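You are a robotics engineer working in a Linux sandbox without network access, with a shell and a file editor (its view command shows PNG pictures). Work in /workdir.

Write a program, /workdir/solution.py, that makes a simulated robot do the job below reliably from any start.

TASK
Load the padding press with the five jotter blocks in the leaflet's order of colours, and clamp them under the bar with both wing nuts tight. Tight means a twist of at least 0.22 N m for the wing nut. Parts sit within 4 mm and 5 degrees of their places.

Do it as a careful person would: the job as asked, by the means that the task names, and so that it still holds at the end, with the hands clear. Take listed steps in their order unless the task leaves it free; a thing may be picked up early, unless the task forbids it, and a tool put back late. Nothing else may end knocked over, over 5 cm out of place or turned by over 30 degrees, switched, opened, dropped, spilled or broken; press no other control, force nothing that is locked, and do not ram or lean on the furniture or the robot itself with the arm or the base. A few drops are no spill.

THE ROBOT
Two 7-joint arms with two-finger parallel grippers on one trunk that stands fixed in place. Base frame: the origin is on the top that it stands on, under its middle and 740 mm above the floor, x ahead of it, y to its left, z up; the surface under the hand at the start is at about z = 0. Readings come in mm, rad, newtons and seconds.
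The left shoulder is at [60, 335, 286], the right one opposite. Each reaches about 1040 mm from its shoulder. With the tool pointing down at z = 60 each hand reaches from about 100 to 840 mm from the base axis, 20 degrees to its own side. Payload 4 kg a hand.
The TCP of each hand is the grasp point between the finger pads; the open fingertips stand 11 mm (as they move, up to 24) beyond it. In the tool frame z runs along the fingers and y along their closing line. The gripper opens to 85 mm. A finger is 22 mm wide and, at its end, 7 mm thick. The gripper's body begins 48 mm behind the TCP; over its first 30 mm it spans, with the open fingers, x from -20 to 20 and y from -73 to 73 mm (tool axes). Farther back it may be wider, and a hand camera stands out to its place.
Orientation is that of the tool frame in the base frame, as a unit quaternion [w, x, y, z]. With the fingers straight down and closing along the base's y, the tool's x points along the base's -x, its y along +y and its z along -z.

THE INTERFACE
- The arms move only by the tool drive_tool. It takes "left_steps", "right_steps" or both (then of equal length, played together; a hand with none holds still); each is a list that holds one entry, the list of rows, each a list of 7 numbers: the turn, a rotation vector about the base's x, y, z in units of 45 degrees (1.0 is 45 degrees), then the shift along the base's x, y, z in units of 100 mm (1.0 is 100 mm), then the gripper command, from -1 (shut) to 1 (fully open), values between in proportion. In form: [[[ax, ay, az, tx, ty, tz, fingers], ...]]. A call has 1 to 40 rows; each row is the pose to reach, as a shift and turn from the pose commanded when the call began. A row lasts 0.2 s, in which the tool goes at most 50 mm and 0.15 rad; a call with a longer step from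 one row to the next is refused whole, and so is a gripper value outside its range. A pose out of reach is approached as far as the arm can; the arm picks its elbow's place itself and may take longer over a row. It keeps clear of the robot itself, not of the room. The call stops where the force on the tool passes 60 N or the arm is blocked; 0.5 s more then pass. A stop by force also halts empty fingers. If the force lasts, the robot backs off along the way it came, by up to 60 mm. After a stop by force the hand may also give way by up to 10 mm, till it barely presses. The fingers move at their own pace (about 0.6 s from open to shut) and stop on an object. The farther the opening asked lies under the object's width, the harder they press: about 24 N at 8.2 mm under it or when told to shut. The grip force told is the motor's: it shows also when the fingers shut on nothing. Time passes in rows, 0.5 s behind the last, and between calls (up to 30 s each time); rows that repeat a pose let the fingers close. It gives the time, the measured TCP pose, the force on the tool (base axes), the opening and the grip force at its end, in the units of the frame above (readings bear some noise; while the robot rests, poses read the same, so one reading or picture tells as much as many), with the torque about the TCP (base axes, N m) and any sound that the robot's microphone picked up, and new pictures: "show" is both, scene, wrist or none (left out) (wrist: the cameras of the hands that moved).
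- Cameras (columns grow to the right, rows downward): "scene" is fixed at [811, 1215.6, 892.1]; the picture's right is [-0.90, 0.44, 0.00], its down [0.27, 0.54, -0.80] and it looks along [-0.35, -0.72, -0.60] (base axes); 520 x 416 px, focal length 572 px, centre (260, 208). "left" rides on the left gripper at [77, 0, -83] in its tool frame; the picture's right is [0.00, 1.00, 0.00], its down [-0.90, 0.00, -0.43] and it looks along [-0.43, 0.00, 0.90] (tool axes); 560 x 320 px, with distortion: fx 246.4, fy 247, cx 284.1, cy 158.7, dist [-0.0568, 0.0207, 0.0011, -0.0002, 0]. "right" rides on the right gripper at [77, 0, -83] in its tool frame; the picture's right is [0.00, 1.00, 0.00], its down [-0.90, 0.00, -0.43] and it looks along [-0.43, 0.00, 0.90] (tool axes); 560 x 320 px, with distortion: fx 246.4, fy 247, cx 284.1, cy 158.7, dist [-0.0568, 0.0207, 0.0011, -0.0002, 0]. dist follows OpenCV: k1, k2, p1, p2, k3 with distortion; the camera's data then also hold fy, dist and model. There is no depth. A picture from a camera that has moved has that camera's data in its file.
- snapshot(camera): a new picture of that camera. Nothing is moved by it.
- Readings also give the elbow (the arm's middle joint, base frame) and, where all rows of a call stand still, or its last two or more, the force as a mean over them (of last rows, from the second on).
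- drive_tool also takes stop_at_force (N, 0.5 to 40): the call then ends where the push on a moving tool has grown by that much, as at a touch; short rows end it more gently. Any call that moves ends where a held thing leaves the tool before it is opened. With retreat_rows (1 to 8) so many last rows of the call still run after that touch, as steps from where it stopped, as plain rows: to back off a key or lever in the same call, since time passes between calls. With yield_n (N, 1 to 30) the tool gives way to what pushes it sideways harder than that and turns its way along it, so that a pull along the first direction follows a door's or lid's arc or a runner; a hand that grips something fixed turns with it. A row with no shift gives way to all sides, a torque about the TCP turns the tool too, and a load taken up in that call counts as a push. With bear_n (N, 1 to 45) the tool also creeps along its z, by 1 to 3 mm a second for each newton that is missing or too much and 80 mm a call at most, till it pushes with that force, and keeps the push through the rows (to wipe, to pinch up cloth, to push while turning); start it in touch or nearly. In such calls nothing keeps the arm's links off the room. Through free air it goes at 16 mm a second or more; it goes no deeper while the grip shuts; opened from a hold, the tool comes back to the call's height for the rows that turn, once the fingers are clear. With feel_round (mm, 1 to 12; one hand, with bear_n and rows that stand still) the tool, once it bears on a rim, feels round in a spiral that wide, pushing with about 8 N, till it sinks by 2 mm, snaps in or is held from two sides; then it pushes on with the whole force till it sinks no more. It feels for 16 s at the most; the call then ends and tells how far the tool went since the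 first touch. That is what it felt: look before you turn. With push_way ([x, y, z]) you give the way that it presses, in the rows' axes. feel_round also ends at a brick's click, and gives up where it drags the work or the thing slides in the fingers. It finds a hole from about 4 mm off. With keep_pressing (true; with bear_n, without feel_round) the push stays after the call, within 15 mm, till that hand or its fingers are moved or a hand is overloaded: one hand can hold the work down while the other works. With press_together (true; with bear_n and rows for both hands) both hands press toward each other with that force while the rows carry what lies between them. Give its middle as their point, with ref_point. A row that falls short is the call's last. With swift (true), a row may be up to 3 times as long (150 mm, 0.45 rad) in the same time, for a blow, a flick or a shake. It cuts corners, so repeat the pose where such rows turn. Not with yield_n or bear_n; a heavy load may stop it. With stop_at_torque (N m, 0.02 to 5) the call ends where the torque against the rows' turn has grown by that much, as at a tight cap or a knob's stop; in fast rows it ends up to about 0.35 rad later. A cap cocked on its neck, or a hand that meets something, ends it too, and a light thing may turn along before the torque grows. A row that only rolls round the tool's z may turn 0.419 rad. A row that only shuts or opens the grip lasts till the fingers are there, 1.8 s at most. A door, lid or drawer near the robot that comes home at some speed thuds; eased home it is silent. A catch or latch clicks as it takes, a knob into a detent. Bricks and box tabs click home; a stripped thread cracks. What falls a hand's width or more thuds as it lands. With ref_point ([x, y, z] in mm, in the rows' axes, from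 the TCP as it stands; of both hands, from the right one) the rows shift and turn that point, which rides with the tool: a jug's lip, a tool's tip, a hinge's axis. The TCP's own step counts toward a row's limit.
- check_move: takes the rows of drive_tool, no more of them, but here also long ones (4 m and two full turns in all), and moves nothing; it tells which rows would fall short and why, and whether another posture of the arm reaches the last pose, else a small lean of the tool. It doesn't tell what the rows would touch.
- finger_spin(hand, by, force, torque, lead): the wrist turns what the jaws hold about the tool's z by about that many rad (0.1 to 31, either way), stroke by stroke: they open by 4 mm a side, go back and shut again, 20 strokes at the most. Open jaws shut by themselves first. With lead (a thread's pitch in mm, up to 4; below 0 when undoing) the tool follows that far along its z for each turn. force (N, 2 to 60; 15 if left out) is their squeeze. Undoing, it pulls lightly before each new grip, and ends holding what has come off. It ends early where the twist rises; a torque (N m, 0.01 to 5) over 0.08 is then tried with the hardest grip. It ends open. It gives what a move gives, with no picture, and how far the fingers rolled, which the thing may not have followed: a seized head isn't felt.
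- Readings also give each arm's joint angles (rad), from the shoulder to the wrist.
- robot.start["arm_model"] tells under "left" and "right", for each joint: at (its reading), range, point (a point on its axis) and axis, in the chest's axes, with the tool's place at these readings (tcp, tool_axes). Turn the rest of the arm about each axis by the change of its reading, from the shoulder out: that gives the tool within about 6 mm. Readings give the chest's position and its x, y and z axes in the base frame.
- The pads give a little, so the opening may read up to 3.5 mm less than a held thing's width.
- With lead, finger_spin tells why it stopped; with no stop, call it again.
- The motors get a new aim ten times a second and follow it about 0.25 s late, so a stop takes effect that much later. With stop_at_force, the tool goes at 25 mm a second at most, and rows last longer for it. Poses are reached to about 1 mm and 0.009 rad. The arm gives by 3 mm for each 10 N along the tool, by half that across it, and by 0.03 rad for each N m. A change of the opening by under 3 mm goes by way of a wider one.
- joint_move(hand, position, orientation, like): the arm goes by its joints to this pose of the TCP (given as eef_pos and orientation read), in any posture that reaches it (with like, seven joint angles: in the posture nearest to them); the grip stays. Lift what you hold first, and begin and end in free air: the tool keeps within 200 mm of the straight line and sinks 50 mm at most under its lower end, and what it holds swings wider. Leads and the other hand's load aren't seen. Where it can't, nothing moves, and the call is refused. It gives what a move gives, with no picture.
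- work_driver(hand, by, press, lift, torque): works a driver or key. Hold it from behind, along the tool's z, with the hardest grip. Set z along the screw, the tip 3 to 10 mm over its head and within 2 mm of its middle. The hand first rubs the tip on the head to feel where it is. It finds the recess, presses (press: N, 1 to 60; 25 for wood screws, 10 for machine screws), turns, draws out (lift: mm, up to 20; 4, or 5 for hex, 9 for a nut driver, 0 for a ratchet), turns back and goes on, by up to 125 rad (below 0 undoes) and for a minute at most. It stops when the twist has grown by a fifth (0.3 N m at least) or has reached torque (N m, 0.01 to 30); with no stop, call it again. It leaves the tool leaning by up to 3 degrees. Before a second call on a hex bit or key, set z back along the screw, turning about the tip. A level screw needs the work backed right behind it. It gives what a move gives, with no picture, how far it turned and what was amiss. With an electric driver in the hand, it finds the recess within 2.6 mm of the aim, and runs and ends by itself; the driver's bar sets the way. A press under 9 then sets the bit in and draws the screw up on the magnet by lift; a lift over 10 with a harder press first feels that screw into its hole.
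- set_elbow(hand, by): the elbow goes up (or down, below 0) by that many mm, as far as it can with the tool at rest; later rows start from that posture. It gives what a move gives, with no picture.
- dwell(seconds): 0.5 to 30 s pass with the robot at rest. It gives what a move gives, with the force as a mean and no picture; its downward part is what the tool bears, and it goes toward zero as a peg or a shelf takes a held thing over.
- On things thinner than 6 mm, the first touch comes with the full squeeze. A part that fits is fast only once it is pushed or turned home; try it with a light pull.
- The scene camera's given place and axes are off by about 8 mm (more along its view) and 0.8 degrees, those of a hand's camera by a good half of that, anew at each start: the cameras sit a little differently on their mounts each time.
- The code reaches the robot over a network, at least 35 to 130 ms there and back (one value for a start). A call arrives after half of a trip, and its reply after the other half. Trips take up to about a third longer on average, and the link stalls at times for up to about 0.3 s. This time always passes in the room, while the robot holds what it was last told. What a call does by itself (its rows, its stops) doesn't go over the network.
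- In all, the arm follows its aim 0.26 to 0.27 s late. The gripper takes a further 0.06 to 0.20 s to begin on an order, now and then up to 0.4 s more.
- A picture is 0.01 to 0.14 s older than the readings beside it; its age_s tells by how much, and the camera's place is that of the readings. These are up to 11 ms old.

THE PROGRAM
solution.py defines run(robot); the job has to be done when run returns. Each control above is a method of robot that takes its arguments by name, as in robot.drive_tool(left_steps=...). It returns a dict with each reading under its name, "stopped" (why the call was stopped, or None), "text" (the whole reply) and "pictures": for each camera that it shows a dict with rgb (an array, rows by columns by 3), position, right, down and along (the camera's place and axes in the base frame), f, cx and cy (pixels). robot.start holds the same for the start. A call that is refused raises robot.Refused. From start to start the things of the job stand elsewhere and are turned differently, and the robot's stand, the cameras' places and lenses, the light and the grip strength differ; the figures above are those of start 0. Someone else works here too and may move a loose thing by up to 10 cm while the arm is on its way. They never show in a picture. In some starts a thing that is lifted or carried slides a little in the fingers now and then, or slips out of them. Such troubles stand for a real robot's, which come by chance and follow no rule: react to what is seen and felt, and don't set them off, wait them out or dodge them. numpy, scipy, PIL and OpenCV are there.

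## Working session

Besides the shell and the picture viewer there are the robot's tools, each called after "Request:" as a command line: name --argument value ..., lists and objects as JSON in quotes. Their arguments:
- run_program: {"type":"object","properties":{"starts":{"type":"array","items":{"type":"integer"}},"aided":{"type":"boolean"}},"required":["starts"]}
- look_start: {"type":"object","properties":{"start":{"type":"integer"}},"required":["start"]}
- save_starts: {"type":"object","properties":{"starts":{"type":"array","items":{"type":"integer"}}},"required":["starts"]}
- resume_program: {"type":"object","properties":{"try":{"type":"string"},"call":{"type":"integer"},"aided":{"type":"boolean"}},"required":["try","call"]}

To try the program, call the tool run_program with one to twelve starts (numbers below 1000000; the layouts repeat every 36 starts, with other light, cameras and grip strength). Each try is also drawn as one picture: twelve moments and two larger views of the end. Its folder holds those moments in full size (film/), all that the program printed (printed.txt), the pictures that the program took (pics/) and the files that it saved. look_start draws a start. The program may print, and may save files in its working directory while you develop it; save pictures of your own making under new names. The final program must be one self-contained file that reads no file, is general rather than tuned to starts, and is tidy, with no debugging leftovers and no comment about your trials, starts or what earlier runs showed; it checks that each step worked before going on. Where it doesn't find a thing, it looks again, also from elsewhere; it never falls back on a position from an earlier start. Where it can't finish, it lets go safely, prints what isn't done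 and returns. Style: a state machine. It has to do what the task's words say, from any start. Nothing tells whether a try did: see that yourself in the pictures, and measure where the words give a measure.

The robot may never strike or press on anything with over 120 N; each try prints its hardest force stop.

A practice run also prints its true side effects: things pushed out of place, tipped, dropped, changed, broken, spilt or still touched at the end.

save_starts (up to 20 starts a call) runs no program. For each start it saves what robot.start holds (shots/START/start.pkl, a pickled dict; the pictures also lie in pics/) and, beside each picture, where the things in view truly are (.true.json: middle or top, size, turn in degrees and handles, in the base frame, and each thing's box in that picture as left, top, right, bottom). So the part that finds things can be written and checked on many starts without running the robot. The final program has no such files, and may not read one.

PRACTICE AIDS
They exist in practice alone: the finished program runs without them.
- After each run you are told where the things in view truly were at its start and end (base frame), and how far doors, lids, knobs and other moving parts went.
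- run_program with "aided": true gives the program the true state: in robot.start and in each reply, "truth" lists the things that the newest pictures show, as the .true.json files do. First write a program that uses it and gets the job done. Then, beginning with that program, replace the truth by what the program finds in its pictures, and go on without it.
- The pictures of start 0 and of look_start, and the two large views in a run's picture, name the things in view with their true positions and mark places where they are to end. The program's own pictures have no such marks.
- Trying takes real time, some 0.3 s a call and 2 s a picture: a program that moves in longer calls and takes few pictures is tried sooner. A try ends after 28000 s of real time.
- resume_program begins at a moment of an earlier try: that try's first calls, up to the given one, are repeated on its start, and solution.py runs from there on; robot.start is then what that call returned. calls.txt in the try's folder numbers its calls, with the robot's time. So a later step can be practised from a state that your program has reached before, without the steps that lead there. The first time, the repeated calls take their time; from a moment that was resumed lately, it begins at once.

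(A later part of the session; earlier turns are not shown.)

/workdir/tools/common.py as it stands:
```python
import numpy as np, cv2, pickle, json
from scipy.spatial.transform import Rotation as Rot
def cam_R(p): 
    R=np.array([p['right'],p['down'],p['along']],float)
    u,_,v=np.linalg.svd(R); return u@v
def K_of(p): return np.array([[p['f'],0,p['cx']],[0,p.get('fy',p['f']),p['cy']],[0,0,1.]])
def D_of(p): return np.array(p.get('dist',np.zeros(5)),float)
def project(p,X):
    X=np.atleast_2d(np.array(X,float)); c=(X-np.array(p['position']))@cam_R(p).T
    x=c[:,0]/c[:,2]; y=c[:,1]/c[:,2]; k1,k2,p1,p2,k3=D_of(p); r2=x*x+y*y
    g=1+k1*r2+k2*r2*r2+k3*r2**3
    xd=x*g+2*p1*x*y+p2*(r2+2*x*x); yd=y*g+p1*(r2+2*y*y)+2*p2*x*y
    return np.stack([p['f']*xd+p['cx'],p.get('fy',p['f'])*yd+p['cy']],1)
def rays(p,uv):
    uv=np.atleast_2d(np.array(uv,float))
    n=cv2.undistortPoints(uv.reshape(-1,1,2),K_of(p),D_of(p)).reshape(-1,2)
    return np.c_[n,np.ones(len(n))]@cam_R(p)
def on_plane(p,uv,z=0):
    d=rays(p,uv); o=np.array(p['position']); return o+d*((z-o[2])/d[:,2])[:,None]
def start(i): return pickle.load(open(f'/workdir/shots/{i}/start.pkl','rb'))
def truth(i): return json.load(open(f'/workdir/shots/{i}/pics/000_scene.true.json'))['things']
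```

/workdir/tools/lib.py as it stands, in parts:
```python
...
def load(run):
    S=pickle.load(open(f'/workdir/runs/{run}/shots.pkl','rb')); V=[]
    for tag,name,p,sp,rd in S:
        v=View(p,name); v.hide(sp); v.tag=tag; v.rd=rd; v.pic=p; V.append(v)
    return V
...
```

```bash
cd /workdir; cat src/40_find.py src/42_slab.py src/44_nut.py src/50_arm.py
```

```text
# ---------------------------------------------------------------- finding the press and the leaflet

def match(views, layers, poses):
    """How well each level pose explains the views.

    A layer is a set of points of the thing, a function that gives an image, and a weight.
    """
    turns = spins(UP, poses[:, 2])
    score = np.zeros(len(poses))
    for points, image_of, weight in layers:
        world = points @ turns.transpose(0, 2, 1) + np.c_[poses[:, :2], np.zeros(len(poses))][:, None]
        total, count = 0.0, 0.1 * len(points)
        for view in views:
            uv = view.project(world)
            seen = view.shows(uv)
            total = total + (read(image_of(view), uv) * seen).sum(1)
            count = count + seen.sum(1)
        score += weight * total / count
    return score


def best_match(views, layers, poses, steps):
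    """The best of some level poses, improved in ever smaller steps, and its score."""
    for scale in (1, 0.5, 0.25):
        best = poses[match(views, layers, poses).argmax()]
        poses = best + grid(*[(-1, -0.5, 0, 0.5, 1)] * 3) * steps * scale
    score = match(views, layers, poses)
    x, y, yaw = poses[score.argmax()]
    return flat(x, y, 0, yaw), score.max()


def find_press(views):
    """The rough pose of the press and how well it matches."""
    images = {}

    def image(*colours):
        for view in views:
            images[view, colours] = np.any([view.mask(c) for c in colours], 0).astype(np.float32)
        return lambda view: images[view, colours]

    top = np.r_[grid(range(-100, 101, 25), (-48, -25), [PLATE_TOP]), grid((-100, 0, 100), (0, 25, 48), [PLATE_TOP])]
    around = np.r_[grid(range(-100, 101, 50), (-80, 80), [10]), grid((-135, 135), (-40, 0, 40), [10])]
    guides = np.r_[grid((-50, 50), [36], (50, 70, 90)), grid((-62, 62), (12, 30), (50, 70, 90))]
    layers = [(top, image("tan"), 1), (around, image("tan"), -1), (guides, image("brown"), 0.6)]
    seeds = [T[:2, 3] for view in views for T, length, width, _ in view.blobs("tan", PLATE_TOP, 60)
             if 120 < length < 330 and 40 < width < 230 and norm(T[:2, 3]) < 900]
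    if not seeds:
        return None, 0.0
    spots = np.unique(np.round((np.array(seeds)[:, None] + grid(*[(-30, 0, 30)] * 2)) / 30).reshape(-1, 2), axis=0)
    poses = np.array([(x, y, yaw) for x, y in spots * 30 for yaw in np.radians(range(0, 360, 15))])
    return best_match(views, layers, poses, (24, 24, 0.2))


def on_sheet(points):
    """Points of the sheet in the leaflet's frame."""
    return apply(SHEET_POSE, np.c_[points, np.zeros(len(points))])


def find_leaflet(views, press):
    """The pose of the leaflet, by its rows of drawings on blank paper, and how well it matches."""
    images = {}
    for view in views:
        light = cv2.GaussianBlur(np.log(view.rgb.min(2) + 5), (0, 0), 1.2)
        images[view] = np.clip(3 * (light - cv2.GaussianBlur(light, (0, 0), 14)), -1, 0.5)
    ink = (PANELS[:, None] + [(0, 0), (-16, -3), (14, -5), (-6, 12)]).reshape(-1, 2)
    blank = (PANELS[:, None] + [(-20, -38), (20, -38), (-20, 44), (20, 42), (40, 20)]).reshape(-1, 2)
    layers = [(on_sheet(blank), images.get, 1), (on_sheet(ink), images.get, -1),
              (on_sheet(grid(range(-180, 181, 40), [282])), images.get, -0.2),
              (on_sheet(grid((-206, 206), range(20, 290, 40))), images.get, 0.2)]
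    poses = grid(range(-210, 211, 14), range(40, 330, 14), np.radians(range(-24, 25, 4)))
    poses = np.c_[apply(press, poses * (1, 1, 0))[:, :2], poses[:, 2] + yaw_of(press)]
    return best_match(views, layers, poses, (12, 12, 0.06))


def read_order(views, leaflet):
    """The colours that the leaflet's steps call for, or None where one cannot be read."""
    names = ("blue", "green", "yellow", "orange", "pink")
    votes = np.zeros((len(STEP_ICONS), len(names)))
    for view in views:
        masks = np.dstack([view.mask(name) for name in names]).astype(np.float32)
        for step, icon in enumerate(STEP_ICONS):
            uv = view.project(apply(leaflet, on_sheet(icon + grid(range(-20, 21, 2), range(-14, 15, 2)))))
            vivid = view.shows(uv) & (read(view.hsv, uv)[:, 1] > 0.36)
            votes[step] += [read(masks[..., k], uv)[vivid].sum() for k in range(len(names))]
    order = votes.argmax(1)
    ranked = np.sort(votes, 1)
    if len(set(order)) == len(names) and (ranked[:, -1] > 12 + 1.5 * ranked[:, -2]).all():
        return [names[k] for k in order]
    return None



# ---------------------------------------------------------------- finding the loose parts

def find_slab(view, box, solids):
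    """The pose of a block or the bar on the bench and how well it matches, or None and 0."""
    view, (a, b), top = view.without(solids), box.half[:2], box.high[2]
    inside = grid(np.linspace(-a + 7, a - 7, 7), (-b + 6, 0, b - 6), [top])
    beside = grid(np.linspace(-a, a, 6), (-b - 14, b + 14), [top / 2])
    beyond = grid((-a - 14, a + 14), (-b + 8, 0, b - 8), [top / 2])
    layers = [(points, lambda view: view.patch(box.colour), weight)
              for points, weight in ((inside, 1), (beside, -0.8), (beyond, -0.8))]
    best = (None, 0.0)
    for seed, length, width, _ in view.blobs(box.colour, top, 40):
        if length < a or width < b * 0.7 or norm(seed[:2, 3]) > 1100:
            continue
        poses = grid(*[(-30, -15, 0, 15, 30)] * 2, np.radians(range(0, 180, 15))) + (*seed[:2, 3], 0)
        T, score = best_match([view], layers, poses, (12, 12, 0.2))
        if score > 0.45:
            T, _, share, count = fit([view], [box], T, (15, 15, 0, 0, 0, 0.2), solids, (7, 5) + FINE)
            whole = view.sees(apply(T, inside)).mean()
            if share > 0.5 and score * whole > best[1]:
                best = (T, score * whole)
    return best


def circle(radius, z, count):
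    """Points of a level circle with its direction at each."""
    angles = (np.arange(count) + 0.5) / count * 2 * np.pi
    out = np.c_[np.cos(angles), np.sin(angles), np.zeros(count)]
    return np.stack([radius * out + z * UP, np.cross(UP, out)], 1)


def wing_outline():
    """Points of the edges of a nut's wings with the edge's direction at each."""
    found = []
    for sx, sy in grid((-1, 1), (-1, 1)):
        corners = np.c_[sx * WING[:, 0], np.full(len(WING), sy * 1.75), WING[:, 1]]
        for a, b, shares in zip(corners, corners[1:], ((0.4, 0.75), (0.15, 0.4, 0.6, 0.85), (0.5,), (0.3, 0.6))):
            found += [(a + share * (b - a), unit(b - a)) for share in shares]
        found += [(corner * (1, 0.4, 1), (0, 1, 0)) for corner in corners[1:3]]
    return np.array(found, float)


HUB_OUTLINE = np.vstack([circle(HUB_RADIUS, HUB_TOP, 24), circle(BORE_RADIUS, HUB_TOP, 16)])
WING_OUTLINE = wing_outline()


def outline_match(view, outline, poses):
    """How well the picture's edges run along an outline, for each pose: 1 at best, 0 by chance."""
    turned = outline[None] @ poses[:, None, :3, :3].transpose(0, 1, 3, 2)
    points = turned[:, :, 0] + poses[:, None, :3, 3]
    uv = view.project(points)
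    x, y = np.moveaxis(unit(view.project(points + turned[:, :, 1]) - uv), -1, 0)
    grain = read(view.grain, uv)
    return ((grain[..., 0] * (y * y - x * x) - grain[..., 1] * 2 * x * y) * view.shows(uv)).mean(1)


def nudged(T, steps):
    """Poses near T; a step is a shift along x, y, z and a turn about z, in T's axes."""
    poses = np.tile(np.eye(4), (len(steps), 1, 1))
    poses[:, :3, 3], poses[:, :3, :3] = steps[:, :3], spins(UP, steps[:, 3])
    return T @ poses


def fit_nut(views, T, shift=(2, 2, 0), turn=np.pi / 2):
    """The pose of a nut within some shift and turn of T, and how well its hub and wings match."""
    def best(outline, T, limits, count):
        poses = nudged(T, grid(*[np.linspace(-limit, limit, count if limit else 1) for limit in limits]))
        scores = np.mean([outline_match(view, outline, poses) for view in views], 0)
        return poses[scores.argmax()], scores.max()

    shift = np.array(shift, float)
    T, _ = best(HUB_OUTLINE, T, (*shift, 0), int(shift.max() * 2.5) + 1)
    T, wings = best(WING_OUTLINE, T, (0, 0, 0, turn), 73)
    T, _ = best(np.vstack([HUB_OUTLINE, WING_OUTLINE]), T, (*0.6 * (shift > 0), min(turn, 0.04)), 7)
    return T, *[np.mean([outline_match(view, outline, T[None])[0] for view in views]) for outline in (HUB_OUTLINE, WING_OUTLINE)]


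def find_nuts(view, solids, reach=520.0):
    """Poses of what may be upright nuts on the bench, each with how well it matches; the best first."""
    view = view.without(solids)
    uv = grid(range(4, view.size[0] - 4), range(4, view.size[1] - 4))
    light = view.light[4:-4, 4:-4].T
    pit = (light == ndimage.minimum_filter(light, 3)) & (light < ndimage.uniform_filter(light, 9) - 0.02)
    uv = uv[pit.ravel()]
    uv = uv[view.shows(uv) & (read(view.hsv, uv)[:, 1] < 0.45)]
    spots = view.on_level(uv, HUB_TOP) if len(uv) else np.zeros((0, 3))
    spots = spots[norm(spots - view.eye) < reach]
    if not len(spots):
        return []
    near = (spots[:, None] + grid((-1.2, 0, 1.2), (-1.2, 0, 1.2), [0])).reshape(-1, 3)
    poses = nudged(np.eye(4), np.c_[near[:, :2], np.zeros((len(near), 2))])
    scores = outline_match(view, HUB_OUTLINE[::2], poses)
    found = []
    for k in np.argsort(-scores)[:40]:
        if scores[k] > 0.15 and all(norm(poses[k, :3, 3] - T[:3, 3]) > 12 for T, *_ in found):
            found.append(fit_nut([view], poses[k]))
    return sorted(found, key=lambda nut: -nut[1] - nut[2])

# ---------------------------------------------------------------- moving an arm

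class Setback(Exception):
    """A step did not work; the state machine looks again and retries."""


class Arm:
    """One arm with its gripper and camera."""

    def __init__(self, cell, name):
        self.cell, self.name = cell, name
        start = cell.robot.start
        self.chain = Chain(start["arm_model"][name], np.array(start["chest position"], float))
        self.aim = self.tool
        self.lens = start["pictures"][name]
        self.mount = inverse(self.tool) @ told_pose(self.lens)
        self.opening = 85.0
        self.load = np.zeros((0, 4))
        self.correction = np.eye(4)
        self.press = None
        self.held = None

    def reading(self, key):
        return np.array(self.cell.readings[f"{self.name}_{key}"], float)

    @property
    def other(self):
        return next(arm for arm in self.cell.arms if arm is not self)

    @property
    def tool(self):
        turn = Rotation.from_quat(np.roll(self.reading("orientation"), -1)).as_rotvec()
        return pose(self.reading("eef_pos"), turn)

    @property
    def joints(self):
        return self.reading("joint angles")

    @property
    def width(self):
        return float(self.reading("grip_width"))

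    def spheres(self):
        moving, _ = arm_spheres(self.chain, self.joints, hand_spheres(self.width))
        return np.vstack([pedestal(self.chain), moving[0]])

    def space(self, solids=None, opening=None, load=None, other_aside=False):
        """This arm's room; with other_aside, as it is once the other arm has made way."""
        hand = np.vstack([hand_spheres(self.width if opening is None else opening),
                          self.load if load is None else load])
        other = self.other.chain
        column = np.vstack([pedestal(other), beads(other.shoulder, other.shoulder + 420 * UP, 62, 7)])
        parts = np.vstack([MAST, column if other_aside else self.other.spheres()])
        return Space(self.chain, hand, parts, self.cell.solids() if solids is None else solids)

    def rows(self, legs):
        """Rows of drive_tool for straight legs, each a pose to reach and a speed."""
        rows, last, turned = [], self.aim, np.zeros(3)
        for T, speed in legs:
            turn, shift = turn_between(last, T), T[:3, 3] - last[:3, 3]
            count = int(max(norm(shift) / (0.2 * speed), norm(turn) / 0.12) - 1e-6) + 1
            for share in np.arange(1, count + 1) / count:
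                step = shifted(last, share * shift)
                step[:3, :3] = pose(turn=share * turn)[:3, :3] @ last[:3, :3]
                total = turn_between(self.aim, step)
                if norm(total - turned) > np.pi:
                    total -= 2 * np.pi * unit(total)
                turned = total
                rows.append([*(total * 4 / np.pi), *((step[:3, 3] - self.aim[:3, 3]) / 100), self.opening / 42.5 - 1])
            last = T
        return [[float(v) for v in row] for row in rows]

    def drive(self, *legs, **options):
        """Go along straight legs; tells whether the move ran to its end."""
        reply = self.cell.call("drive_tool", **{f"{self.name}_steps": [self.rows(legs)]}, **options)
        end = legs[-1][0]
        arrived = not reply["stopped"] and norm(self.tool[:3, 3] - end[:3, 3]) < 4
        self.aim = end if arrived and "bear_n" not in options else self.tool
        return arrived

    def grip(self, opening):
        self.opening = float(np.clip(opening, 0, 85))
        self.drive((self.aim, 100))

    def travel(self, T, posture=None):
        """Go to a pose in free air by a planned way; tells whether the arm got there."""
        space = self.space()
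        goals = self.options(T, space)[0][:2] if posture is None else [posture]
        for goal in goals:
            way = space.route(self.joints, goal, self.cell.rng)
            if way and self.follow(way, T):
                return True
        return False

    def options(self, T, space, margin=10.0):
        """The clear postures for a pose, the easiest first, and their costs."""
        Q, swing = self.chain.postures(T)
        if not len(Q):
            return Q, swing
        clearance = space.clearance(Q)
        cost = (swing + 0.15 * norm(Q - self.joints) + np.maximum(35 - clearance, 0) / 20
                + 4 * np.maximum(0.3 - self.chain.slack(Q), 0))
        order = [k for k in np.argsort(cost) if clearance[k] >= margin]
        return Q[order], cost[order]

    def follow(self, way, T):
        """Pass the postures in joint moves short enough to stay near the planned way."""
        steps = []
        for start, end in zip([self.joints] + way, way):
            count = int(np.abs((end - start)[:6]).max() / 1.3) + 1
            steps += list(np.linspace(start, end, count + 1)[1:])
        for q in steps:
            points, _, R = self.chain.forward(q)
            target = T if q is steps[-1] else pose(points[0, 7], Rotation.from_matrix(R[0]).as_rotvec())
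            quaternion = np.roll(Rotation.from_matrix(target[:3, :3]).as_quat(), 1)
            try:
                reply = self.cell.call("joint_move", hand=self.name, position=target[:3, 3].tolist(),
                                       orientation=quaternion.tolist(), like=q.tolist())
            except self.cell.robot.Refused:
                return False
            self.aim = self.tool
            if reply["stopped"]:
                return False
        return True

    def park(self, away_from):
        """Stand the arm upright with the hand turned away from some points."""
        space, found = self.space(), []
        for angle in np.radians(range(0, 360, 20)):
            position = self.chain.shoulder + (300 * np.cos(angle), 300 * np.sin(angle), 150)
            T = pointing_down(position, angle + 1.2 * (1 if self.joints[6] * self.chain.signs[6] < 0 else -1))
            Q, cost = self.options(T, space, 20)
            if len(Q):
                distance = norm((np.array(away_from) - position)[:, :2]).min()
                found.append((cost[0] - min(distance, 520) / 100, T, Q[0]))
        return any(self.travel(T, q) for _, T, q in sorted(found, key=lambda option: option[0])[:4])

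    def camera_at(self, T):
        """The camera as it would be with the tool at T."""
        camera = Camera(self.lens, T @ self.mount @ self.correction)
        camera.hide(np.vstack([placed(T, hand_spheres(self.width)), MAST, pedestal(self.chain), self.other.spheres()]))
        return camera

    def aimed_at(self, point, distance, yaw, lean, pitch=0.1):
        """The tool pose that shows a point at a distance, pitch above the picture's middle."""
        T = pointing_down((0, 0, 0), yaw, lean)
        camera = T @ self.mount
        way = camera[:3, :3] @ (0, -np.sin(pitch), np.cos(pitch))
        return shifted(T, point - distance * way - camera[:3, 3])

    def look(self):
        picture = self.cell.robot.snapshot(camera=self.name)["pictures"][self.name]
        return self.cell.view_of(picture, self.name, self.correction)

    def look_from(self, poses, gains):
        """A picture from the most gainful of some poses that can be reached, or None."""
        space, found = self.space(), []
        for k in np.argsort(-np.asarray(gains)):
            if gains[k] <= 0 or len(found) >= 6:
                break
            Q, cost = self.options(poses[k], space, 15)
            if len(Q):
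                found.append((gains[k] / max(gains) - 0.12 * cost[0], poses[k], Q[0]))
        for _, T, q in sorted(found, key=lambda option: -option[0])[:3]:
            if self.travel(T, q):
                return self.look()
        return None
```

```bash
cd /workdir; cat exp/base.py exp/e2.py exp/e3.py
```

```text
import time, pickle, json, os
np.set_printoptions(suppress=True,precision=2,linewidth=170)
LOG=open('log.txt','w')
def note(*a): print(*a,file=LOG,flush=True)
def rel(A,B):
    D=inverse(A)@B; return '[%.1f %.1f %.1f | %.1f %.1f %.1f]'%(*D[:3,3],*np.degrees(turn_between(np.eye(4),D)))
class Cell:
    def __init__(self, robot):
        self.robot=robot; self.readings=robot.start; self.rng=np.random.default_rng(0)
        self.arms=[Arm(self,h) for h in HANDS]; self.press=None; self.leaflet=None; self.shots=[]; self.tag='start'; self.n=0; self.extra=[]
    def call(self,name,**kw):
        old=self.readings
        try: r=getattr(self.robot,name)(**kw)
        except self.robot.Refused as e:
            note('REFUSED',name,e); raise
        self.readings=r; self.n+=1
        h=kw.get('hand') or ('left' if 'left_steps' in kw else 'right')
        note('  #%d %.1f'%(self.n,r['time']),name,h,np.array(r[h+'_eef_pos']),'F',np.array(r[h+'_ft_force']),'M',np.array(r[h+'_moment']),'w',r[h+'_grip_width'],r[h+'_grip_force'],(r['stopped'] or '').split('; the commanded')[0],' '.join(l for l in r['text'].split('\n') if not l.startswith(('left_','right_','time','chest','stopped')) and 'joints allow' not in l)[:400])
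        return r
    def solids(self):
        s=[(np.eye(4),Box((-2000,-2000,-100),(2000,2000,25)))]
        if self.press is not None: s+=[(self.press,b) for b in PRESS+WALLS]
        if self.leaflet is not None: s+=[(self.leaflet@SHEET_POSE,SHEET),(self.leaflet,LEAFLET_FOOT)]
        elif self.press is not None: s+=[(self.press,LEAFLET_ZONE)]
        return s+self.extra
    def view_of(self,picture,name,correction=np.eye(4)):
        v=View(picture,name,correction); sp=np.vstack([MAST]+[a.spheres() for a in self.arms]); v.hide(sp)
        if self.tag!='start': self.n+=1
        note('  #%d picture %d'%(self.n,len(self.shots)),self.tag)
        self.shots.append((self.tag,name,picture,sp,dict({k:x for k,x in self.readings.items() if k not in('pictures','text','arm_model')},correction=correction))); return v
    def save(self,name):
        st=dict(press=self.press,leaflet=self.leaflet,extra=[(T,b.low,b.high) for T,b in self.extra],n=self.n,arms=[{k:v for k,v in a.__dict__.items() if k not in('cell','chain')} for a in self.arms],start=self.start0)
        pickle.dump(st,open(name+'.pkl','wb')); pickle.dump(self.shots,open('shots.pkl','wb')); note('SAVED',name,self.n)
def resume(robot,f):
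    st=pickle.load(open(f,'rb')); now=robot.start
    class R: start=st['start']
    c=Cell(R); c.robot=robot; c.readings=now; c.press=st['press']; c.leaflet=st['leaflet']; c.n=st['n']; c.extra=[(T,Box(l,h)) for T,l,h in st['extra']]; c.start0=st['start']; c.tag='x'
    for a,d in zip(c.arms,st['arms']): a.__dict__.update(d)
    return c
def calibrate(c,a):
    V=[]; c.tag='press'
    for yaw in (0,90,180,270):
        poses=[a.aimed_at(apply(c.press,(0,10,50)),d,yaw_of(c.press)+np.radians(yaw+y),l) for y in (0,-20,20,-40,40) for d in (230,280) for l in (0,.2)]
        pts=apply(c.press,np.vstack([b.corners() for b in PRESS]))
        v=a.look_from(poses,[a.camera_at(T).sees(pts).mean()-.002*k for k,T in enumerate(poses)])
        if v is not None: V.append(v)
    a.press,a.correction,sh,n=fit(V,PRESS,c.press,(20,20,0,0,0,.15),mount_spread=(4,4,7,.01,.01,.01)); c.press=a.press
    note('calib',a.name,rel(np.eye(4),a.press),rel(np.eye(4),a.correction),sh,n)
HALF=flat(0,0,0,np.pi)
def grasp(width,lean,off): return pointing_down((-off,0,2+fingertip(width)*np.cos(lean)+11*abs(np.sin(lean))),0,lean)
def cover(box):
    return np.c_[grid(np.arange(box.low[0]+10,box.high[0],18),(-box.half[1]+11,0,box.half[1]-11),[box.middle[2]]),np.full(3*len(np.arange(box.low[0]+10,box.high[0],18)),14)]
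def choose(c,a,P,S,G,w):
    sp=a.space(c.solids()[1:],w+12); best=None
    def bestof(T):
        o=[(a.options(T@f@G,sp,-2),f) for f in (np.eye(4),HALF)]; o=[(cost[0],f) for (Q,cost),f in o if len(Q)]
        return min(o,key=lambda t:t[0])[1] if o else None
    return bestof(P),bestof(S)
def pick(c,a,box,P,G):
    w=2*box.half[1]; c.tag='pick'
    a.grip(w+14)
    for k in range(3):
        note('travel',a.travel(shifted(P@G,110*UP)))
        P2,sc=find_slab(a.look(),box,c.solids()[1:]); note('hover',rel(P,P2),sc)
        if (inverse(P)@P2)[0,0]<0: P2=P2@HALF
        a.drive((shifted(P2@G,35*UP),150))
        P3,_,sh,n=fit([a.look()],[box],P2,(5,5,2,0,0,.1),reaches=(8,5,3,2,2)); note('low',rel(P2,P3),sh,n); P3[2,3]=0
        if sh>.75: break
    a.drive((shifted(P3@G,4*UP),100),(P3@G,10),stop_at_force=5)
    H=inverse(a.tool)@P3
    a.grip(0); a.drive((shifted(a.aim,110*UP),120)); a.load=placed(H,cover(box))
    return H
def in_hand(c,a,box,H,v):
    T,_,sh,n=fit([v],[box],a.tool@H,(6,.7,3,.01,.1,.01),reaches=(14,10,7,5,3,2,2)); note('in hand',rel(a.tool@H,T),sh,n)
    return inverse(a.tool)@T
import time, pickle
class Cell:
    def __init__(self, robot):
        self.robot=robot; self.readings=robot.start; self.rng=np.random.default_rng(0)
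        self.arms=[Arm(self,h) for h in HANDS]; self.press=None; self.leaflet=None; self.shots=[]; self.tag='start'
    def call(self,name,**kw):
        old=self.readings
        try: r=getattr(self.robot,name)(**kw)
        except self.robot.Refused as e:
            print('REFUSED',name,e,kw); raise
        self.readings=r
        if name=='joint_move':
            h=kw['hand']; d=np.array(r[h+'_joint angles'])-old[h+'_joint angles']
            print(h,'jm %.1fs'%(r['time']-old['time']),'dq',d.round(2),'off %.2f'%np.abs(np.array(r[h+'_joint angles'])-kw['like']).max(),r['stopped'] or '')
        elif r['stopped']: print(r['stopped'])
        return r
    def solids(self):
        s=[(np.eye(4),Box((-2000,-2000,-100),(2000,2000,0)))]
        if self.press is not None: s+=[(self.press,b) for b in PRESS+WALLS]
        if self.leaflet is not None: s+=[(self.leaflet@SHEET_POSE,SHEET),(self.leaflet,LEAFLET_FOOT)]
        elif self.press is not None: s+=[(self.press,LEAFLET_ZONE)]
        return s
    def view_of(self,picture,name,correction=np.eye(4)):
        v=View(picture,name,correction); sp=np.vstack([MAST]+[a.spheres() for a in self.arms]); v.hide(sp)
        self.shots.append((self.tag,name,picture,sp,{k:x for k,x in self.readings.items() if k not in('pictures','text','arm_model')})); return v
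def run(robot):
    np.set_printoptions(suppress=True,precision=2,linewidth=170)
    c=Cell(robot); t0=time.time()
    views=[c.view_of(p,n) for n,p in robot.start['pictures'].items()]
    for a in c.arms:
        T=a.aim.copy(); T[2,3]=420; a.drive(T)
    T,sc=find_press(views); print('press',sc)
    if sc<1.0:
        c.tag='pan'
        for a in c.arms:
            q=a.joints; s0=np.sign(q[6])
            for k in (1,2):
                q=q.copy(); q[6]-=s0*1.6; 
                P,_,R=a.chain.forward(q); a.travel(pose(P[0,7],Rotation.from_matrix(R[0]).as_rotvec()),q); views.append(a.look())
        T,sc=find_press(views); print('press',sc)
    c.press=T; print(T[:2,3],np.degrees(yaw_of(T)))
    spots=apply(c.press,grid(range(-560,600,40),range(-300,320,40),[10])); seen=np.zeros(len(spots))
    arms=sorted(c.arms,key=lambda a:abs(norm((apply(c.press,(0,100,0))-a.chain.shoulder)[:2])-450))
    for a in arms:
        print('park',a.other.park([c.press[:3,3],a.chain.shoulder]))
        if c.leaflet is None:
            c.tag='leaflet'
            pts=apply(c.press@flat(0,235),on_sheet(grid(range(-280,281,70),(0,100,200,297))))
            poses=[a.aimed_at(apply(c.press,(x,290,130)),d,yaw_of(c.press)+np.radians(y),l,0.15) for x in (-80,0,80) for d in (400,480) for y in (0,30,60,90,120,150,180) for l in (0,-.25,-.5)]
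            gains=[a.camera_at(T).sees(pts).mean()*(0.5+unit(T[:3,3]-pts.mean(0))@(c.press@SHEET_POSE)[:3,2]) for T in poses]
            v=a.look_from(poses,gains); 
            if v is not None: views.append(v)
            c.leaflet,sc=find_leaflet(views,c.press); print('leaflet',sc,c.leaflet[:2,3],read_order(views,c.leaflet))
        c.tag='press'
        for yaw in (0,90,180,270):
            poses=[a.aimed_at(apply(c.press,(0,10,50)),d,yaw_of(c.press)+np.radians(yaw+y),l) for y in (0,-20,20,-40,40) for d in (230,280) for l in (0,.2)]
            pts=apply(c.press,np.vstack([b.corners() for b in PRESS]))
            if a.look_from(poses,[a.camera_at(T).sees(pts).mean()-.002*k for k,T in enumerate(poses)]) is None: print('no press view',yaw)
        c.tag='survey'
        solids=c.solids()[1:]
        for k in range(3):
            poses=[a.aimed_at(apply(c.press,(x,y,0)),370,yaw_of(c.press)+np.radians(w),0.25,0.15) for x in range(-450,451,150) for y in (-150,0,150) for w in range(0,360,45)]
            poses=[T for T in poses if norm((T[:3,3]-a.chain.shoulder)[:2])<650]
            def good(cam): return cam.sees(spots,solids,12)&(norm(spots-cam.eye)<480)
            gains=[(good(a.camera_at(T))*.2**seen).sum() for T in poses]
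            v=a.look_from(poses,gains)
            if v is not None: seen+=good(v); print('cover',(seen>0).mean())
    pickle.dump(c.shots,open('shots.pkl','wb')); print('real',time.time()-t0,'robot',c.readings['time'])
def place(c,a,box,H,S,entry,stack):
    c.tag='place'; w=2*box.half[1]
    def at(z,dx=0): return a.press@S@flat(dx,0,z-S[2,3])@inverse(H)
    note('travel',a.travel(at(150)))
    v=a.look(); H=in_hand(c,a,box,H,v)
    Pn,_,sh,n=fit([v],PRESS,a.press,(1,1,0,0,0,.005),[(a.tool@H,box)]+stack,reaches=(3,2,2)); note('press local',rel(a.press,Pn),sh,n)
    a.drive((at(entry+6),80))
    v=a.look(); H=in_hand(c,a,box,H,v)
    Pn,_,sh,n=fit([v],PRESS,a.press,(1,1,0,0,0,.005),[(a.tool@H,box)]+stack,reaches=(3,2,2)); note('press local',rel(a.press,Pn),sh,n)
    z=S[2,3]
    for dx in (0,0,.8,-.8,1.6,-1.6):
        a.drive((at(entry+3,dx),30)); note('before',rel(a.press,a.tool@H))
        legs=[(at(entry-3,dx),4)]+([(at(z+4,dx),100)] if z+4<entry-3 else [])+[(at(z-3,dx),4)]
        a.drive(*legs,stop_at_force=3); note('after',rel(a.press,a.tool@H))
        if (a.tool@H)[2,3]<z+2.5: break
    else:
        a.look(); return False
    a.look()
    a.grip(w+9); a.load=np.zeros((0,4)); a.drive((shifted(a.aim,UP*(200-a.aim[2,3])),100))
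    c.tag='check'; v=a.look()
    T,_,sh,n=fit([v],[box],a.press@S,(3,3,2,0,0,.05),[(a.press,b) for b in PRESS],reaches=(5,3,2,2)); note('RESULT',rel(a.press,T),sh,n)
    return True
def run(robot):
    c=Cell(robot); c.start0=robot.start
    views=[c.view_of(p,n) for n,p in robot.start['pictures'].items()]; c.tag='x'
    c.press=flat(300,195,0,np.radians(-135))
    L,R=c.arms; c.leaflet=flat(589,5,0,np.radians(-145))@flat(0,-92)
    L.park([c.press[:3,3],R.chain.shoulder]); calibrate(c,R); R.park([c.press[:3,3],L.chain.shoulder]); calibrate(c,L); c.save('calib')
    truth=[('blue',513,239,-83,L),('green',67,194,-44,R),('yellow',376,432,81,L),('orange',615,385,140,L),('pink',528,535,12,L),('brown',267,22,-178,L)]
    last=L
    try:
      for k,(col,x,y,yaw,a) in enumerate(truth):
        note('=====',col)
        if a is not last: last.park([c.press[:3,3],a.chain.shoulder]); last=a
        src=BLOCK if k<5 else BAR; box=Box(src.low,src.high,col,src.holes); w=2*box.half[1]
        G=grasp(w,*((.26,8) if k<2 else (0,0))); S=flat(0,-0.7 if k<5 else 0,18+16*k); P=flat(x,y,0,np.radians(yaw))
        f1,f2=choose(c,a,P,a.press@S,G,w)
        if f1 is None or f2 is None: note('no grasp',f1,f2); break
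        H=pick(c,a,box,P@f1,G); c.save('held%d'%k); pickle.dump(H,open('H%d.pkl'%k,'wb'))
        if not place(c,a,box,H,S@f2,GUIDE_TOP if k<5 else STUD_TOP,[(a.press,Box((-55,-28,16),(55,28,18.1+16*k)))]): break
        c.save('placed%d'%k)
      c.tag='nut'; L.grip(85)
      N=flat(241,-149,0,np.radians(-87)); L.park([c.press[:3,3],R.chain.shoulder]); R.grip(60)
      for yaw,lean,d in ((0,.44,130),(90,.44,130),(90,-.1,150),(0,-.1,150)):
        R.look_from([R.aimed_at(N[:3,3]+8*UP,d,yaw_of(N)+np.radians(yaw+f),lean,0) for f in (0,180)],[1,1])
      R.look_from([R.aimed_at(apply(R.press,(80,0,118)),130,yaw_of(R.press)+np.radians(f),-.1,0) for f in (0,180,90,270)],[1,1,1,1])
    finally: c.save('end')
```

```bash
cd /workdir; cat exp/e6.py exp/e7.py tools/lib.py tools/fake.py tools/mont.py; ls runs
```

```text
def roll(a,angle,dz=0,step=0.3,**kw):
    n=int(abs(angle)/step)+1
    rows=[[0,0,-angle*k/n*4/np.pi,0,0,dz*k/n/100,a.opening/42.5-1] for k in range(1,n+1)]
    q=a.joints
    r=a.cell.call('drive_tool',**{a.name+'_steps':[rows]},**kw)
    T=shifted(a.aim,dz*UP); T[:3,:3]=pose(turn=(0,0,-angle))[:3,:3]@T[:3,:3]
    a.aim=a.tool if r['stopped'] or 'bear_n' in kw else T
    return r

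def goto(a,T,speed=30):
    for k in range(3):
        a.drive((T,speed))
        if norm(a.tool[:3,3]-T[:3,3])<1.0: break
        a.aim=a.tool
def posture_at(a,xy,z,want,yaws):
    sp=a.space(); best=[]
    for yaw in yaws:
        T=pointing_down((*xy,z),yaw); Q,cost=a.options(T,sp)
        if len(Q): best.append((abs(Q[0,6]*a.chain.signs[6]-want)+cost[0],yaw,Q[0]))
    return min(best,key=lambda t:t[0])[1:]
def fasten(c,a,N,side):
    G=pointing_down((0,0,25.7),0); a.grip(36)
    note(a.travel(shifted(N@G,90*UP))); N2,h,w=fit_nut([a.look()],N,(6,6,0),.3); note('hover',rel(N,N2),h,w)
    a.drive((shifted(N2@G,28*UP),100)); N,h,w=fit_nut([a.look()],N2,(3,3,0),.2); note('low',rel(N2,N),h,w)
    a.drive((shifted(N@G,4*UP),100),(N@G,10),stop_at_force=5); H=inverse(a.tool)@N; a.grip(0); H[1,3]=0
    a.drive((shifted(a.aim,110*UP),100))
    stud=apply(a.press,(80*side,0,0))[:2]
    yaw,q=posture_at(a,stud,176,-2.6,np.radians(range(0,360,10)))
    note(a.travel(pointing_down((*stud,176),yaw),q)); v=a.look(); v.hidden[:]=0
    N2,h,w=fit_nut([v],a.tool@H,(3,0,0),0); note('in hand',rel(a.tool@H,N2),h,w,H[:3,3])
    at=lambda z: flat(*stud,z,yaw)@inverse(H)
    a.drive((at(128),50),(at(118),3),stop_at_force=3); note('touch',rel(a.press,a.tool@H),c.readings['stopped']); z0=a.tool[2,3]
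    for k in range(8): roll(a,.65,0,bear_n=5); note('ENGAGE',k,'%.2f'%(a.tool[2,3]-z0))
    a.drive((shifted(a.aim,6*UP),3),stop_at_force=9); h=124.1+a.tool[2,3]-z0; note('pull',h)
    yaw=yaw_of(a.tool)+np.pi; a.grip(52); a.aim=a.tool
    a.drive((shifted(a.aim,5*UP),20)); a.aim=a.tool
    # back to the start of a stroke
    roll(a,-np.pi,0,.25); yaw=yaw_of(a.aim)+np.pi
    return dict(stud=stud,h=h,yaw=yaw,side=side)
def stroke(a,n,angle=np.pi,step=.25,**kw):
    goto(a,pointing_down((*n['stud'],n['h']+25.7),n['yaw'])); a.grip(0); z=a.tool[2,3]
    r=roll(a,angle,-angle/2/np.pi*1.25,step,**kw); n['h']-=angle/2/np.pi*1.25; note('STROKE h=%.2f dz=%.2f'%(n['h'],a.tool[2,3]-z))
    a.grip(52); roll(a,-angle,0,.25)
def feel_height(c,a,n):
    # fingertips on the wing tops, then on the bar
    a.drive((pointing_down((*n['stud'],n['h']+56),n['yaw']),50)); a.grip(24)
    a.drive((pointing_down((*n['stud'],n['h']+51),n['yaw']+np.pi/2*-1),50)); a.look()
    a.drive((shifted(a.aim,-10*UP),2),stop_at_force=3); c.call('dwell',seconds=1); note('WING',a.tool[2,3],a.reading('ft_force'),'est',n['h'])
    a.drive((shifted(a.aim,15*UP),30)); a.aim=a.tool
def run(robot):
    c=resume(robot,'/workdir/runs/011_start0/end.pkl'); L,R=c.arms; c.tag='nut'; nuts=[]
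    try:
        for a,N,side in ((R,flat(243.3,-149.1,0,np.radians(-87)),1),(L,flat(12,-134,0,np.radians(59)),-1)):
            if a is L: R.drive((shifted(R.aim,80*UP),100)); R.park([c.press[:3,3],L.chain.shoulder,N[:3,3],np.array([250,-100,0])])
            n=fasten(c,a,N,side); nuts.append(n)
            while n['h']>117.6: stroke(a,n)
            a.look(); feel_height(c,a,n)
        pickle.dump(nuts,open('nuts.pkl','wb'))
    finally: c.save('end')
def roll(a,angle,dz=0,step=0.3,**kw):
    n=int(abs(angle)/step)+1
    rows=[[0,0,-angle*k/n*4/np.pi,0,0,dz*k/n/100,a.opening/42.5-1] for k in range(1,n+1)]
    q=a.joints
    r=a.cell.call('drive_tool',**{a.name+'_steps':[rows]},**kw)
    T=shifted(a.aim,dz*UP); T[:3,:3]=pose(turn=(0,0,-angle))[:3,:3]@T[:3,:3]
    a.aim=a.tool if r['stopped'] or 'bear_n' in kw else T
    return r

def goto(a,T,speed=30):
    for k in range(3):
        a.drive((T,speed))
        if norm(a.tool[:3,3]-T[:3,3])<1.0: break
        a.aim=a.tool
def posture_at(a,xy,z,want,yaws):
    sp=a.space(); best=[]
    for yaw in yaws:
        T=pointing_down((*xy,z),yaw); Q,cost=a.options(T,sp)
        if len(Q): best.append((abs(Q[0,6]*a.chain.signs[6]-want)+cost[0],yaw,Q[0]))
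    return min(best,key=lambda t:t[0])[1:]
def fasten(c,a,N,side):
    G=pointing_down((0,0,25.7),0); a.grip(36)
    note(a.travel(shifted(N@G,90*UP))); N2,h,w=fit_nut([a.look()],N,(6,6,0),.3); note('hover',rel(N,N2),h,w)
    a.drive((shifted(N2@G,28*UP),100)); N,h,w=fit_nut([a.look()],N2,(3,3,0),.2); note('low',rel(N2,N),h,w)
    a.drive((shifted(N@G,4*UP),100),(N@G,10),stop_at_force=5); H=inverse(a.tool)@N; a.grip(0); H[1,3]=0
    a.drive((shifted(a.aim,110*UP),100))
    stud=apply(a.press,(80*side,0,0))[:2]
    yaw,q=posture_at(a,stud,176,-2.6,np.radians(range(0,360,10)))
    note(a.travel(pointing_down((*stud,176),yaw),q)); v=a.look(); v.hidden[:]=0
    N2,h,w=fit_nut([v],a.tool@H,(3,0,0),0); note('in hand',rel(a.tool@H,N2),h,w,H[:3,3])
    at=lambda z: flat(*stud,z,yaw)@inverse(H)
    a.drive((at(128),50),(at(118),3),stop_at_force=3); note('touch',rel(a.press,a.tool@H),c.readings['stopped']); z0=a.tool[2,3]
    for k in range(8): roll(a,.65,0,bear_n=5); note('ENGAGE',k,'%.2f'%(a.tool[2,3]-z0))
    a.drive((shifted(a.aim,6*UP),3),stop_at_force=9); h=124.1+a.tool[2,3]-z0; note('pull',h)
    yaw=yaw_of(a.tool)+np.pi; a.grip(52); a.aim=a.tool
    a.drive((shifted(a.aim,5*UP),20)); a.aim=a.tool
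    # back to the start of a stroke
    roll(a,-np.pi,0,.25); yaw=yaw_of(a.aim)+np.pi
    return dict(stud=stud,h=h,yaw=yaw,side=side)
def stroke(a,n,angle=np.pi,step=.25,**kw):
    goto(a,pointing_down((*n['stud'],n['h']+25.7),n['yaw'])); a.grip(0); z=a.tool[2,3]
    r=roll(a,angle,-angle/2/np.pi*1.25,step,**kw); n['h']-=angle/2/np.pi*1.25; note('STROKE h=%.2f dz=%.2f'%(n['h'],a.tool[2,3]-z))
    a.grip(52); roll(a,-angle,0,.25)
def feel_height(c,a,n):
    # fingertips on the wing tops, then on the bar
    a.drive((pointing_down((*n['stud'],n['h']+56),n['yaw']),50)); a.grip(24)
    a.drive((pointing_down((*n['stud'],n['h']+51),n['yaw']+np.pi/2*-1),50)); a.look()
    a.drive((shifted(a.aim,-10*UP),2),stop_at_force=3); c.call('dwell',seconds=1); note('WING',a.tool[2,3],a.reading('ft_force'),'est',n['h'])
    a.drive((shifted(a.aim,15*UP),30)); a.aim=a.tool

def run(robot):
    c=resume(robot,'/workdir/runs/015_start0/end.pkl'); a,R=c.arms; c.tag='nut'
    nuts=[dict(stud=apply(a.press,(80,0,0))[:2],h=118.,yaw=np.radians(-78)),dict(stud=apply(a.press,(-80,0,0))[:2],h=117.,yaw=np.radians(-145))]
    try:
        a.drive((shifted(a.aim,25*UP),50)); a.grip(52)
        for k,limit in enumerate((.13,.13,.13,.13,.2,.2,.3,.3,.3,.3,.4,.4,.4,.4)):
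            n=nuts[k%2]
            yaw,q=posture_at(a,n['stud'],185,-1.4,[n['yaw'],n['yaw']+np.pi])
            a.travel(pointing_down((*n['stud'],185),yaw),q)
            if k in(0,1,8,9): a.look()
            goto(a,pointing_down((*n['stud'],n['h']+25.7),yaw),60); a.grip(0); M=[]; z=a.tool[2,3]
            for j in range(12):
                r=roll(a,np.pi/12,-1.25/24,.14); M.append(r['left_moment'][2]); n['h']-=1.25/24
                if M[-1]>limit and np.mean(M[-2:])>limit*.85: break
            n['yaw']=yaw_of(a.tool)+np.pi
            note('NUT',k%2,'h %.2f dz %.1f w %.1f'%(n['h'],a.tool[2,3]-z,a.width),np.array(M),r['text'][r['text'].find('sound'):][:60] if 'sound' in r['text'] else '')
            a.grip(52); a.drive((shifted(a.aim,42*UP),80))
    finally: c.save('end')
import sys,glob,pickle,json,time; sys.path.insert(0,'/workdir/tools')
from common import start,truth
exec(''.join(open(f).read() for f in sorted(glob.glob('/workdir/src/*.py'))))
np.set_printoptions(suppress=True,precision=2,linewidth=170)
def save(name,im): cv2.imwrite('/workdir/view/'+name+'.png',np.clip(im,0,255).astype(np.uint8)[...,::-1])
def tile(ims,cols):
    H=max(i.shape[0] for i in ims);W=max(i.shape[1] for i in ims)
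    ims=[cv2.copyMakeBorder(np.clip(i,0,255).astype(np.uint8),0,H-i.shape[0],0,W-i.shape[1],cv2.BORDER_CONSTANT) for i in ims]
    while len(ims)%cols: ims.append(np.zeros_like(ims[0]))
    return np.vstack([np.hstack(ims[r:r+cols]) for r in range(0,len(ims),cols)])
def load(run):
    S=pickle.load(open(f'/workdir/runs/{run}/shots.pkl','rb')); V=[]
    for tag,name,p,sp,rd in S:
        v=View(p,name); v.hide(sp); v.tag=tag; v.rd=rd; v.pic=p; V.append(v)
    return V
def overlay(v,things,z=3,crop=True):
    im=cv2.resize(np.clip(v.rgb,0,255).astype(np.uint8),None,fx=z,fy=z,interpolation=cv2.INTER_CUBIC); al=[]
    for T,b in things:
        P=edge_marks(v,T,b,2,things)[0]; uv=(v.project(apply(T,P))+.5)*z-.5; al+=list(uv)
        for u in uv: cv2.circle(im,tuple((u*16).round().astype(int)),14,(255,0,0),-1,cv2.LINE_AA,4)
    if not crop or not al: return im
    uv=np.array(al); lo=np.maximum(uv.min(0)-25,0).astype(int); hi=(uv.max(0)+25).astype(int)
    return im[lo[1]:hi[1],lo[0]:hi[0]]
def things(i):
    out={}
    for cam in ('scene','left','right'):
        for t in json.load(open(f'/workdir/shots/{i%36}/pics/000_{cam}.true.json'))['things']: out[tuple(t['centre'])]=t
    return list(out.values())
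def all_things(run):
    return things(int(run.split('start')[1]))
def calibrated(run):
    V=load(run); P=[v for v in V if v.tag=='press']; T,sc=find_press(P[:4])
    for h in HANDS:
        T,C,_,_=fit([v for v in P if v.name==h],PRESS,T,(20,20,0,0,0,.15),mount_spread=(4,4,7,.01,.01,.01))
        for v in V:
            if v.name==h: v.pose=v.told@C
    return V,T
"""A kinematic stand-in for the robot, to catch slips of the pen before a real try."""
import sys; sys.path.insert(0,'tools'); sys.path.insert(0,'.')
from common import start
import solution as S, numpy as np
from scipy.spatial.transform import Rotation
class Fake:
    class Refused(Exception): pass
    def __init__(s,i):
        s.start=start(i); s.r=dict(s.start); s.ch={h:S.Chain(s.start['arm_model'][h],np.array(s.start['chest position'])) for h in S.HANDS}
    def put(s,h,q):
        P,_,R=s.ch[h].forward(q); s.r=dict(s.r); s.r[h+'_joint angles']=list(q); s.r[h+'_eef_pos']=list(P[0,7]); s.r[h+'_orientation']=list(np.roll(Rotation.from_matrix(R[0]).as_quat(),1)); s.r['time']+=2; return s.r
    def joint_move(s,hand,position,orientation,like): return s.put(hand,np.array(like))
    def drive_tool(s,**kw):
        h='left' if 'left_steps' in kw else 'right'; q=np.array(s.r[h+'_joint angles']); P,_,R=s.ch[h].forward(q)
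        for row in kw[h+'_steps'][0]:
            T=S.pose(P[0,7]+100*np.array(row[3:6]),np.array(row[:3])*np.pi/4); T[:3,:3]=T[:3,:3]@R[0]; q=s.ch[h].settle(q,T)[0][0]
        return s.put(h,q)
    def snapshot(s,camera): return {'pictures':s.start['pictures']}
if __name__=='__main__':
    for i in sys.argv[1:]: print('start',i); S.run(Fake(int(i)))
import sys, numpy as np, cv2
# usage: mont.py out cols scale files...
out,cols,sc=sys.argv[1],int(sys.argv[2]),float(sys.argv[3])
ims=[]
for f in sys.argv[4:]:
    im=cv2.imread(f); im=cv2.resize(im,None,fx=sc,fy=sc,interpolation=cv2.INTER_CUBIC if sc>1 else cv2.INTER_AREA)
    cv2.putText(im,f.split('/')[-1][:-4],(4,14),0,0.5,(0,255,255),1); ims.append(im)
H=max(i.shape[0] for i in ims);W=max(i.shape[1] for i in ims)
ims=[cv2.copyMakeBorder(i,0,H-i.shape[0],0,W-i.shape[1],cv2.BORDER_CONSTANT) for i in ims]
while len(ims)%cols: ims.append(np.zeros_like(ims[0]))
cv2.imwrite(out,np.vstack([np.hstack(ims[r:r+cols]) for r in range(0,len(ims),cols)]))
002_start1
004_start0
005_start0
006_start0
007_start0
008_start0
008_start11
008_start25
008_start3
008_start35
008_start4
009_start0
010_start0
011_start0
012_start0
013_start0
014_start0
015_start0
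016_start0
```

View /workdir/start0/pics/000_scene.png

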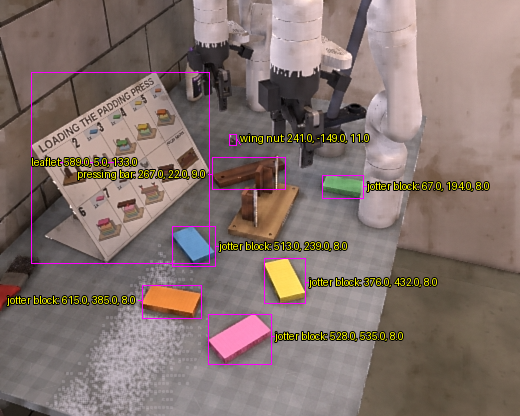

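```bash
cd /workdir; cat tools/common.py tools/t_map.py; cat tools/press_rough.json | head -c 600; echo; python3 -c "
import json
print(json.dumps(json.load(open('shots/3/pics/000_scene.true.json')))[:1500])"; ls view | head -80; ls runs/008_start3
```

```text
import numpy as np, cv2, pickle, json
from scipy.spatial.transform import Rotation as Rot
def cam_R(p): 
    R=np.array([p['right'],p['down'],p['along']],float)
    u,_,v=np.linalg.svd(R); return u@v
def K_of(p): return np.array([[p['f'],0,p['cx']],[0,p.get('fy',p['f']),p['cy']],[0,0,1.]])
def D_of(p): return np.array(p.get('dist',np.zeros(5)),float)
def project(p,X):
    X=np.atleast_2d(np.array(X,float)); c=(X-np.array(p['position']))@cam_R(p).T
    x=c[:,0]/c[:,2]; y=c[:,1]/c[:,2]; k1,k2,p1,p2,k3=D_of(p); r2=x*x+y*y
    g=1+k1*r2+k2*r2*r2+k3*r2**3
    xd=x*g+2*p1*x*y+p2*(r2+2*x*x); yd=y*g+p1*(r2+2*y*y)+2*p2*x*y
    return np.stack([p['f']*xd+p['cx'],p.get('fy',p['f'])*yd+p['cy']],1)
def rays(p,uv):
    uv=np.atleast_2d(np.array(uv,float))
    n=cv2.undistortPoints(uv.reshape(-1,1,2),K_of(p),D_of(p)).reshape(-1,2)
    return np.c_[n,np.ones(len(n))]@cam_R(p)
def on_plane(p,uv,z=0):
    d=rays(p,uv); o=np.array(p['position']); return o+d*((z-o[2])/d[:,2])[:,None]
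def start(i): return pickle.load(open(f'/workdir/shots/{i}/start.pkl','rb'))
def truth(i): return json.load(open(f'/workdir/shots/{i}/pics/000_scene.true.json'))['things']
import sys; sys.path.insert(0,'tools'); sys.path.insert(0,'.')
from common import start,truth
import json
exec(''.join(open(f'src/{n}.py').read() for n in ['00_head','10_parts','30_view','40_find']))
np.set_printoptions(suppress=True,precision=0,linewidth=170)
P={}
for i in range(36):
    s=start(i); vs=[View(p,c) for c,p in s['pictures'].items()]
    T,sc=find_press(vs); th=truth(i)
    yaw=np.round(yaw_of(T)/(np.pi/4))*np.pi/4
    for x in th:
        if x['name']=='paint brush': yaw=-np.pi/2; T=flat(x['centre'][0]-430,x['centre'][1]-450,0,yaw)
        if x['name']=='glue bottle': yaw=-np.pi/2; T=flat(x['centre'][0]-430,x['centre'][1]+520,0,yaw)
    P[i]=(round(T[0,3]),round(T[1,3]),round(np.degrees(yaw)))
print(P); json.dump(P,open('tools/press_rough.json','w'))
u,v=np.meshgrid(np.arange(-1000,1100,2.),np.arange(700,-600,-2.)); acc=[]
for i in range(36):
    T=flat(P[i][0],P[i][1],0,np.radians(P[i][2])); X=apply(T,np.stack([u,v,0*u],-1))
    for c,p in start(i)['pictures'].items():
        if c!='scene': continue
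        w=View(p,c); uv=w.project(X); im=w.read(w.balanced,uv); im[~w.shows(uv)]=np.nan; acc.append(im.astype(np.float16))
M=np.nan_to_num(np.nanmedian(np.array(acc),0)).clip(0,255).astype(np.uint8)
def px(p): return (int((p[0]+1000)/2),int((700-p[1])/2))
for x in range(-1000,1100,100): cv2.putText(M,str(x),px((x,-570)),0,.35,(255,255,0),1); cv2.line(M,px((x,-600)),px((x,-580)),(255,255,0))
for y in range(-500,700,100): cv2.putText(M,str(y),px((-980,y)),0,.35,(255,255,0),1); cv2.line(M,px((-1000,y)),px((-980,y)),(255,255,0))
for i in range(36):
    T=inverse(flat(P[i][0],P[i][1],0,np.radians(P[i][2])))
    for x in truth(i):
        col={'jotter block':(0,255,0),'pressing bar':(255,0,0),'wing nut':(0,255,255),'leaflet':(255,0,255)}.get(x['name'],(0,0,0))
        cv2.circle(M,px(apply(T,x['centre'])),3,col,-1)
    cv2.circle(M,px(apply(T,(0,0,0))),6,(255,255,255),1)
    for y in (330,-330): cv2.circle(M,px(apply(T,(60,y,0))),6,(0,0,255),1)
cv2.imwrite('view/a.png',M[...,::-1])
{"0": [291, 186, -135], "1": [175, -150, -90], "2": [275, -250, -90], "3": [225, 0, -90], "4": [39, 114, 135], "5": [306, 192, -135], "6": [24, 120, 135], "7": [228, 123, -135], "8": [225, 0, -90], "9": [219, -201, -90], "10": [276, 252, -90], "11": [300, 189, -135], "12": [275, -250, -90], "13": [225, -100, -90], "14": [219, -90, -90], "15": [275, -250, -90], "16": [282, -240, -90], "17": [273, 150, -90], "18": [275, -250, -90], "19": [225, 100, -90], "20": [225, 100, -90], "21": [225, -200, -90], "22": [294, 261, -135], "23": [276, 246, -90], "24": [275, 150, -90], "25": [291, 57, -180], "26
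{"time_s": 0.0, "things": [{"name": "jotter block", "centre": [321.0, 169.0, 8.0], "size": [110.0, 55.0, 16.0], "yaw": 96.0, "tilt": 0, "foot_top_z": [0.0, 16.0], "box": [201, 232, 239, 273]}, {"name": "jotter block", "centre": [380.0, -53.0, 8.0], "size": [110.0, 55.0, 16.0], "yaw": 91.0, "tilt": 0, "foot_top_z": [0.0, 16.0], "box": [221, 172, 253, 207]}, {"name": "jotter block", "centre": [59.0, 206.0, 8.0], "size": [110.0, 55.0, 16.0], "yaw": -168.0, "tilt": 0, "foot_top_z": [0.0, 16.0], "box": [318, 290, 340, 315]}, {"name": "jotter block", "centre": [372.0, 389.0, 8.0], "size": [110.0, 55.0, 16.0], "yaw": 62.0, "tilt": 0, "foot_top_z": [0.0, 16.0], "box": [127, 291, 183, 336]}, {"name": "jotter block", "centre": [186.0, 399.0, 8.0], "size": [110.0, 55.0, 16.0], "yaw": 18.0, "tilt": 0, "foot_top_z": [0.0, 16.0], "box": [199, 331, 253, 362]}, {"name": "pressing bar", "centre": [374.0, -225.0, 9.0], "size": [200.0, 48.0, 18.0], "yaw": 51.0, "tilt": 0, "foot_top_z": [0.0, 18.0], "box": [232, 151, 249, 170]}, {"name": "wing nut", "centre": [165.0, -277.0, 11.0], "size": [41.0, 18.0, 22.0], "yaw": -107.0, "tilt": 0, "foot_top_z": [0.0, 22.0], "box": [335, 155, 344, 166]}, {"name": "wing nut", "centre": [183.0, -346.0, 11.0], "size": [41.0, 18.0, 22.0], "yaw": 110.0, "tilt": 0, "foot_top_z": [0.0, 22.0], "box": [338, 139, 345, 150]}, {"name": "leaflet", "centre": [579.0, -24.0, 133.0], "size": [420.0, 193.0, 265.0], "yaw": -90.0, "tilt": 0, "foot_top_z": [0.0, 265.0], "box": [9
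a.png
b.png
scene0.png
scene1.png
scene2.png
scene3.png
calls.txt
film
film.png
pics
printed.txt
shots.pkl
solution.py
```

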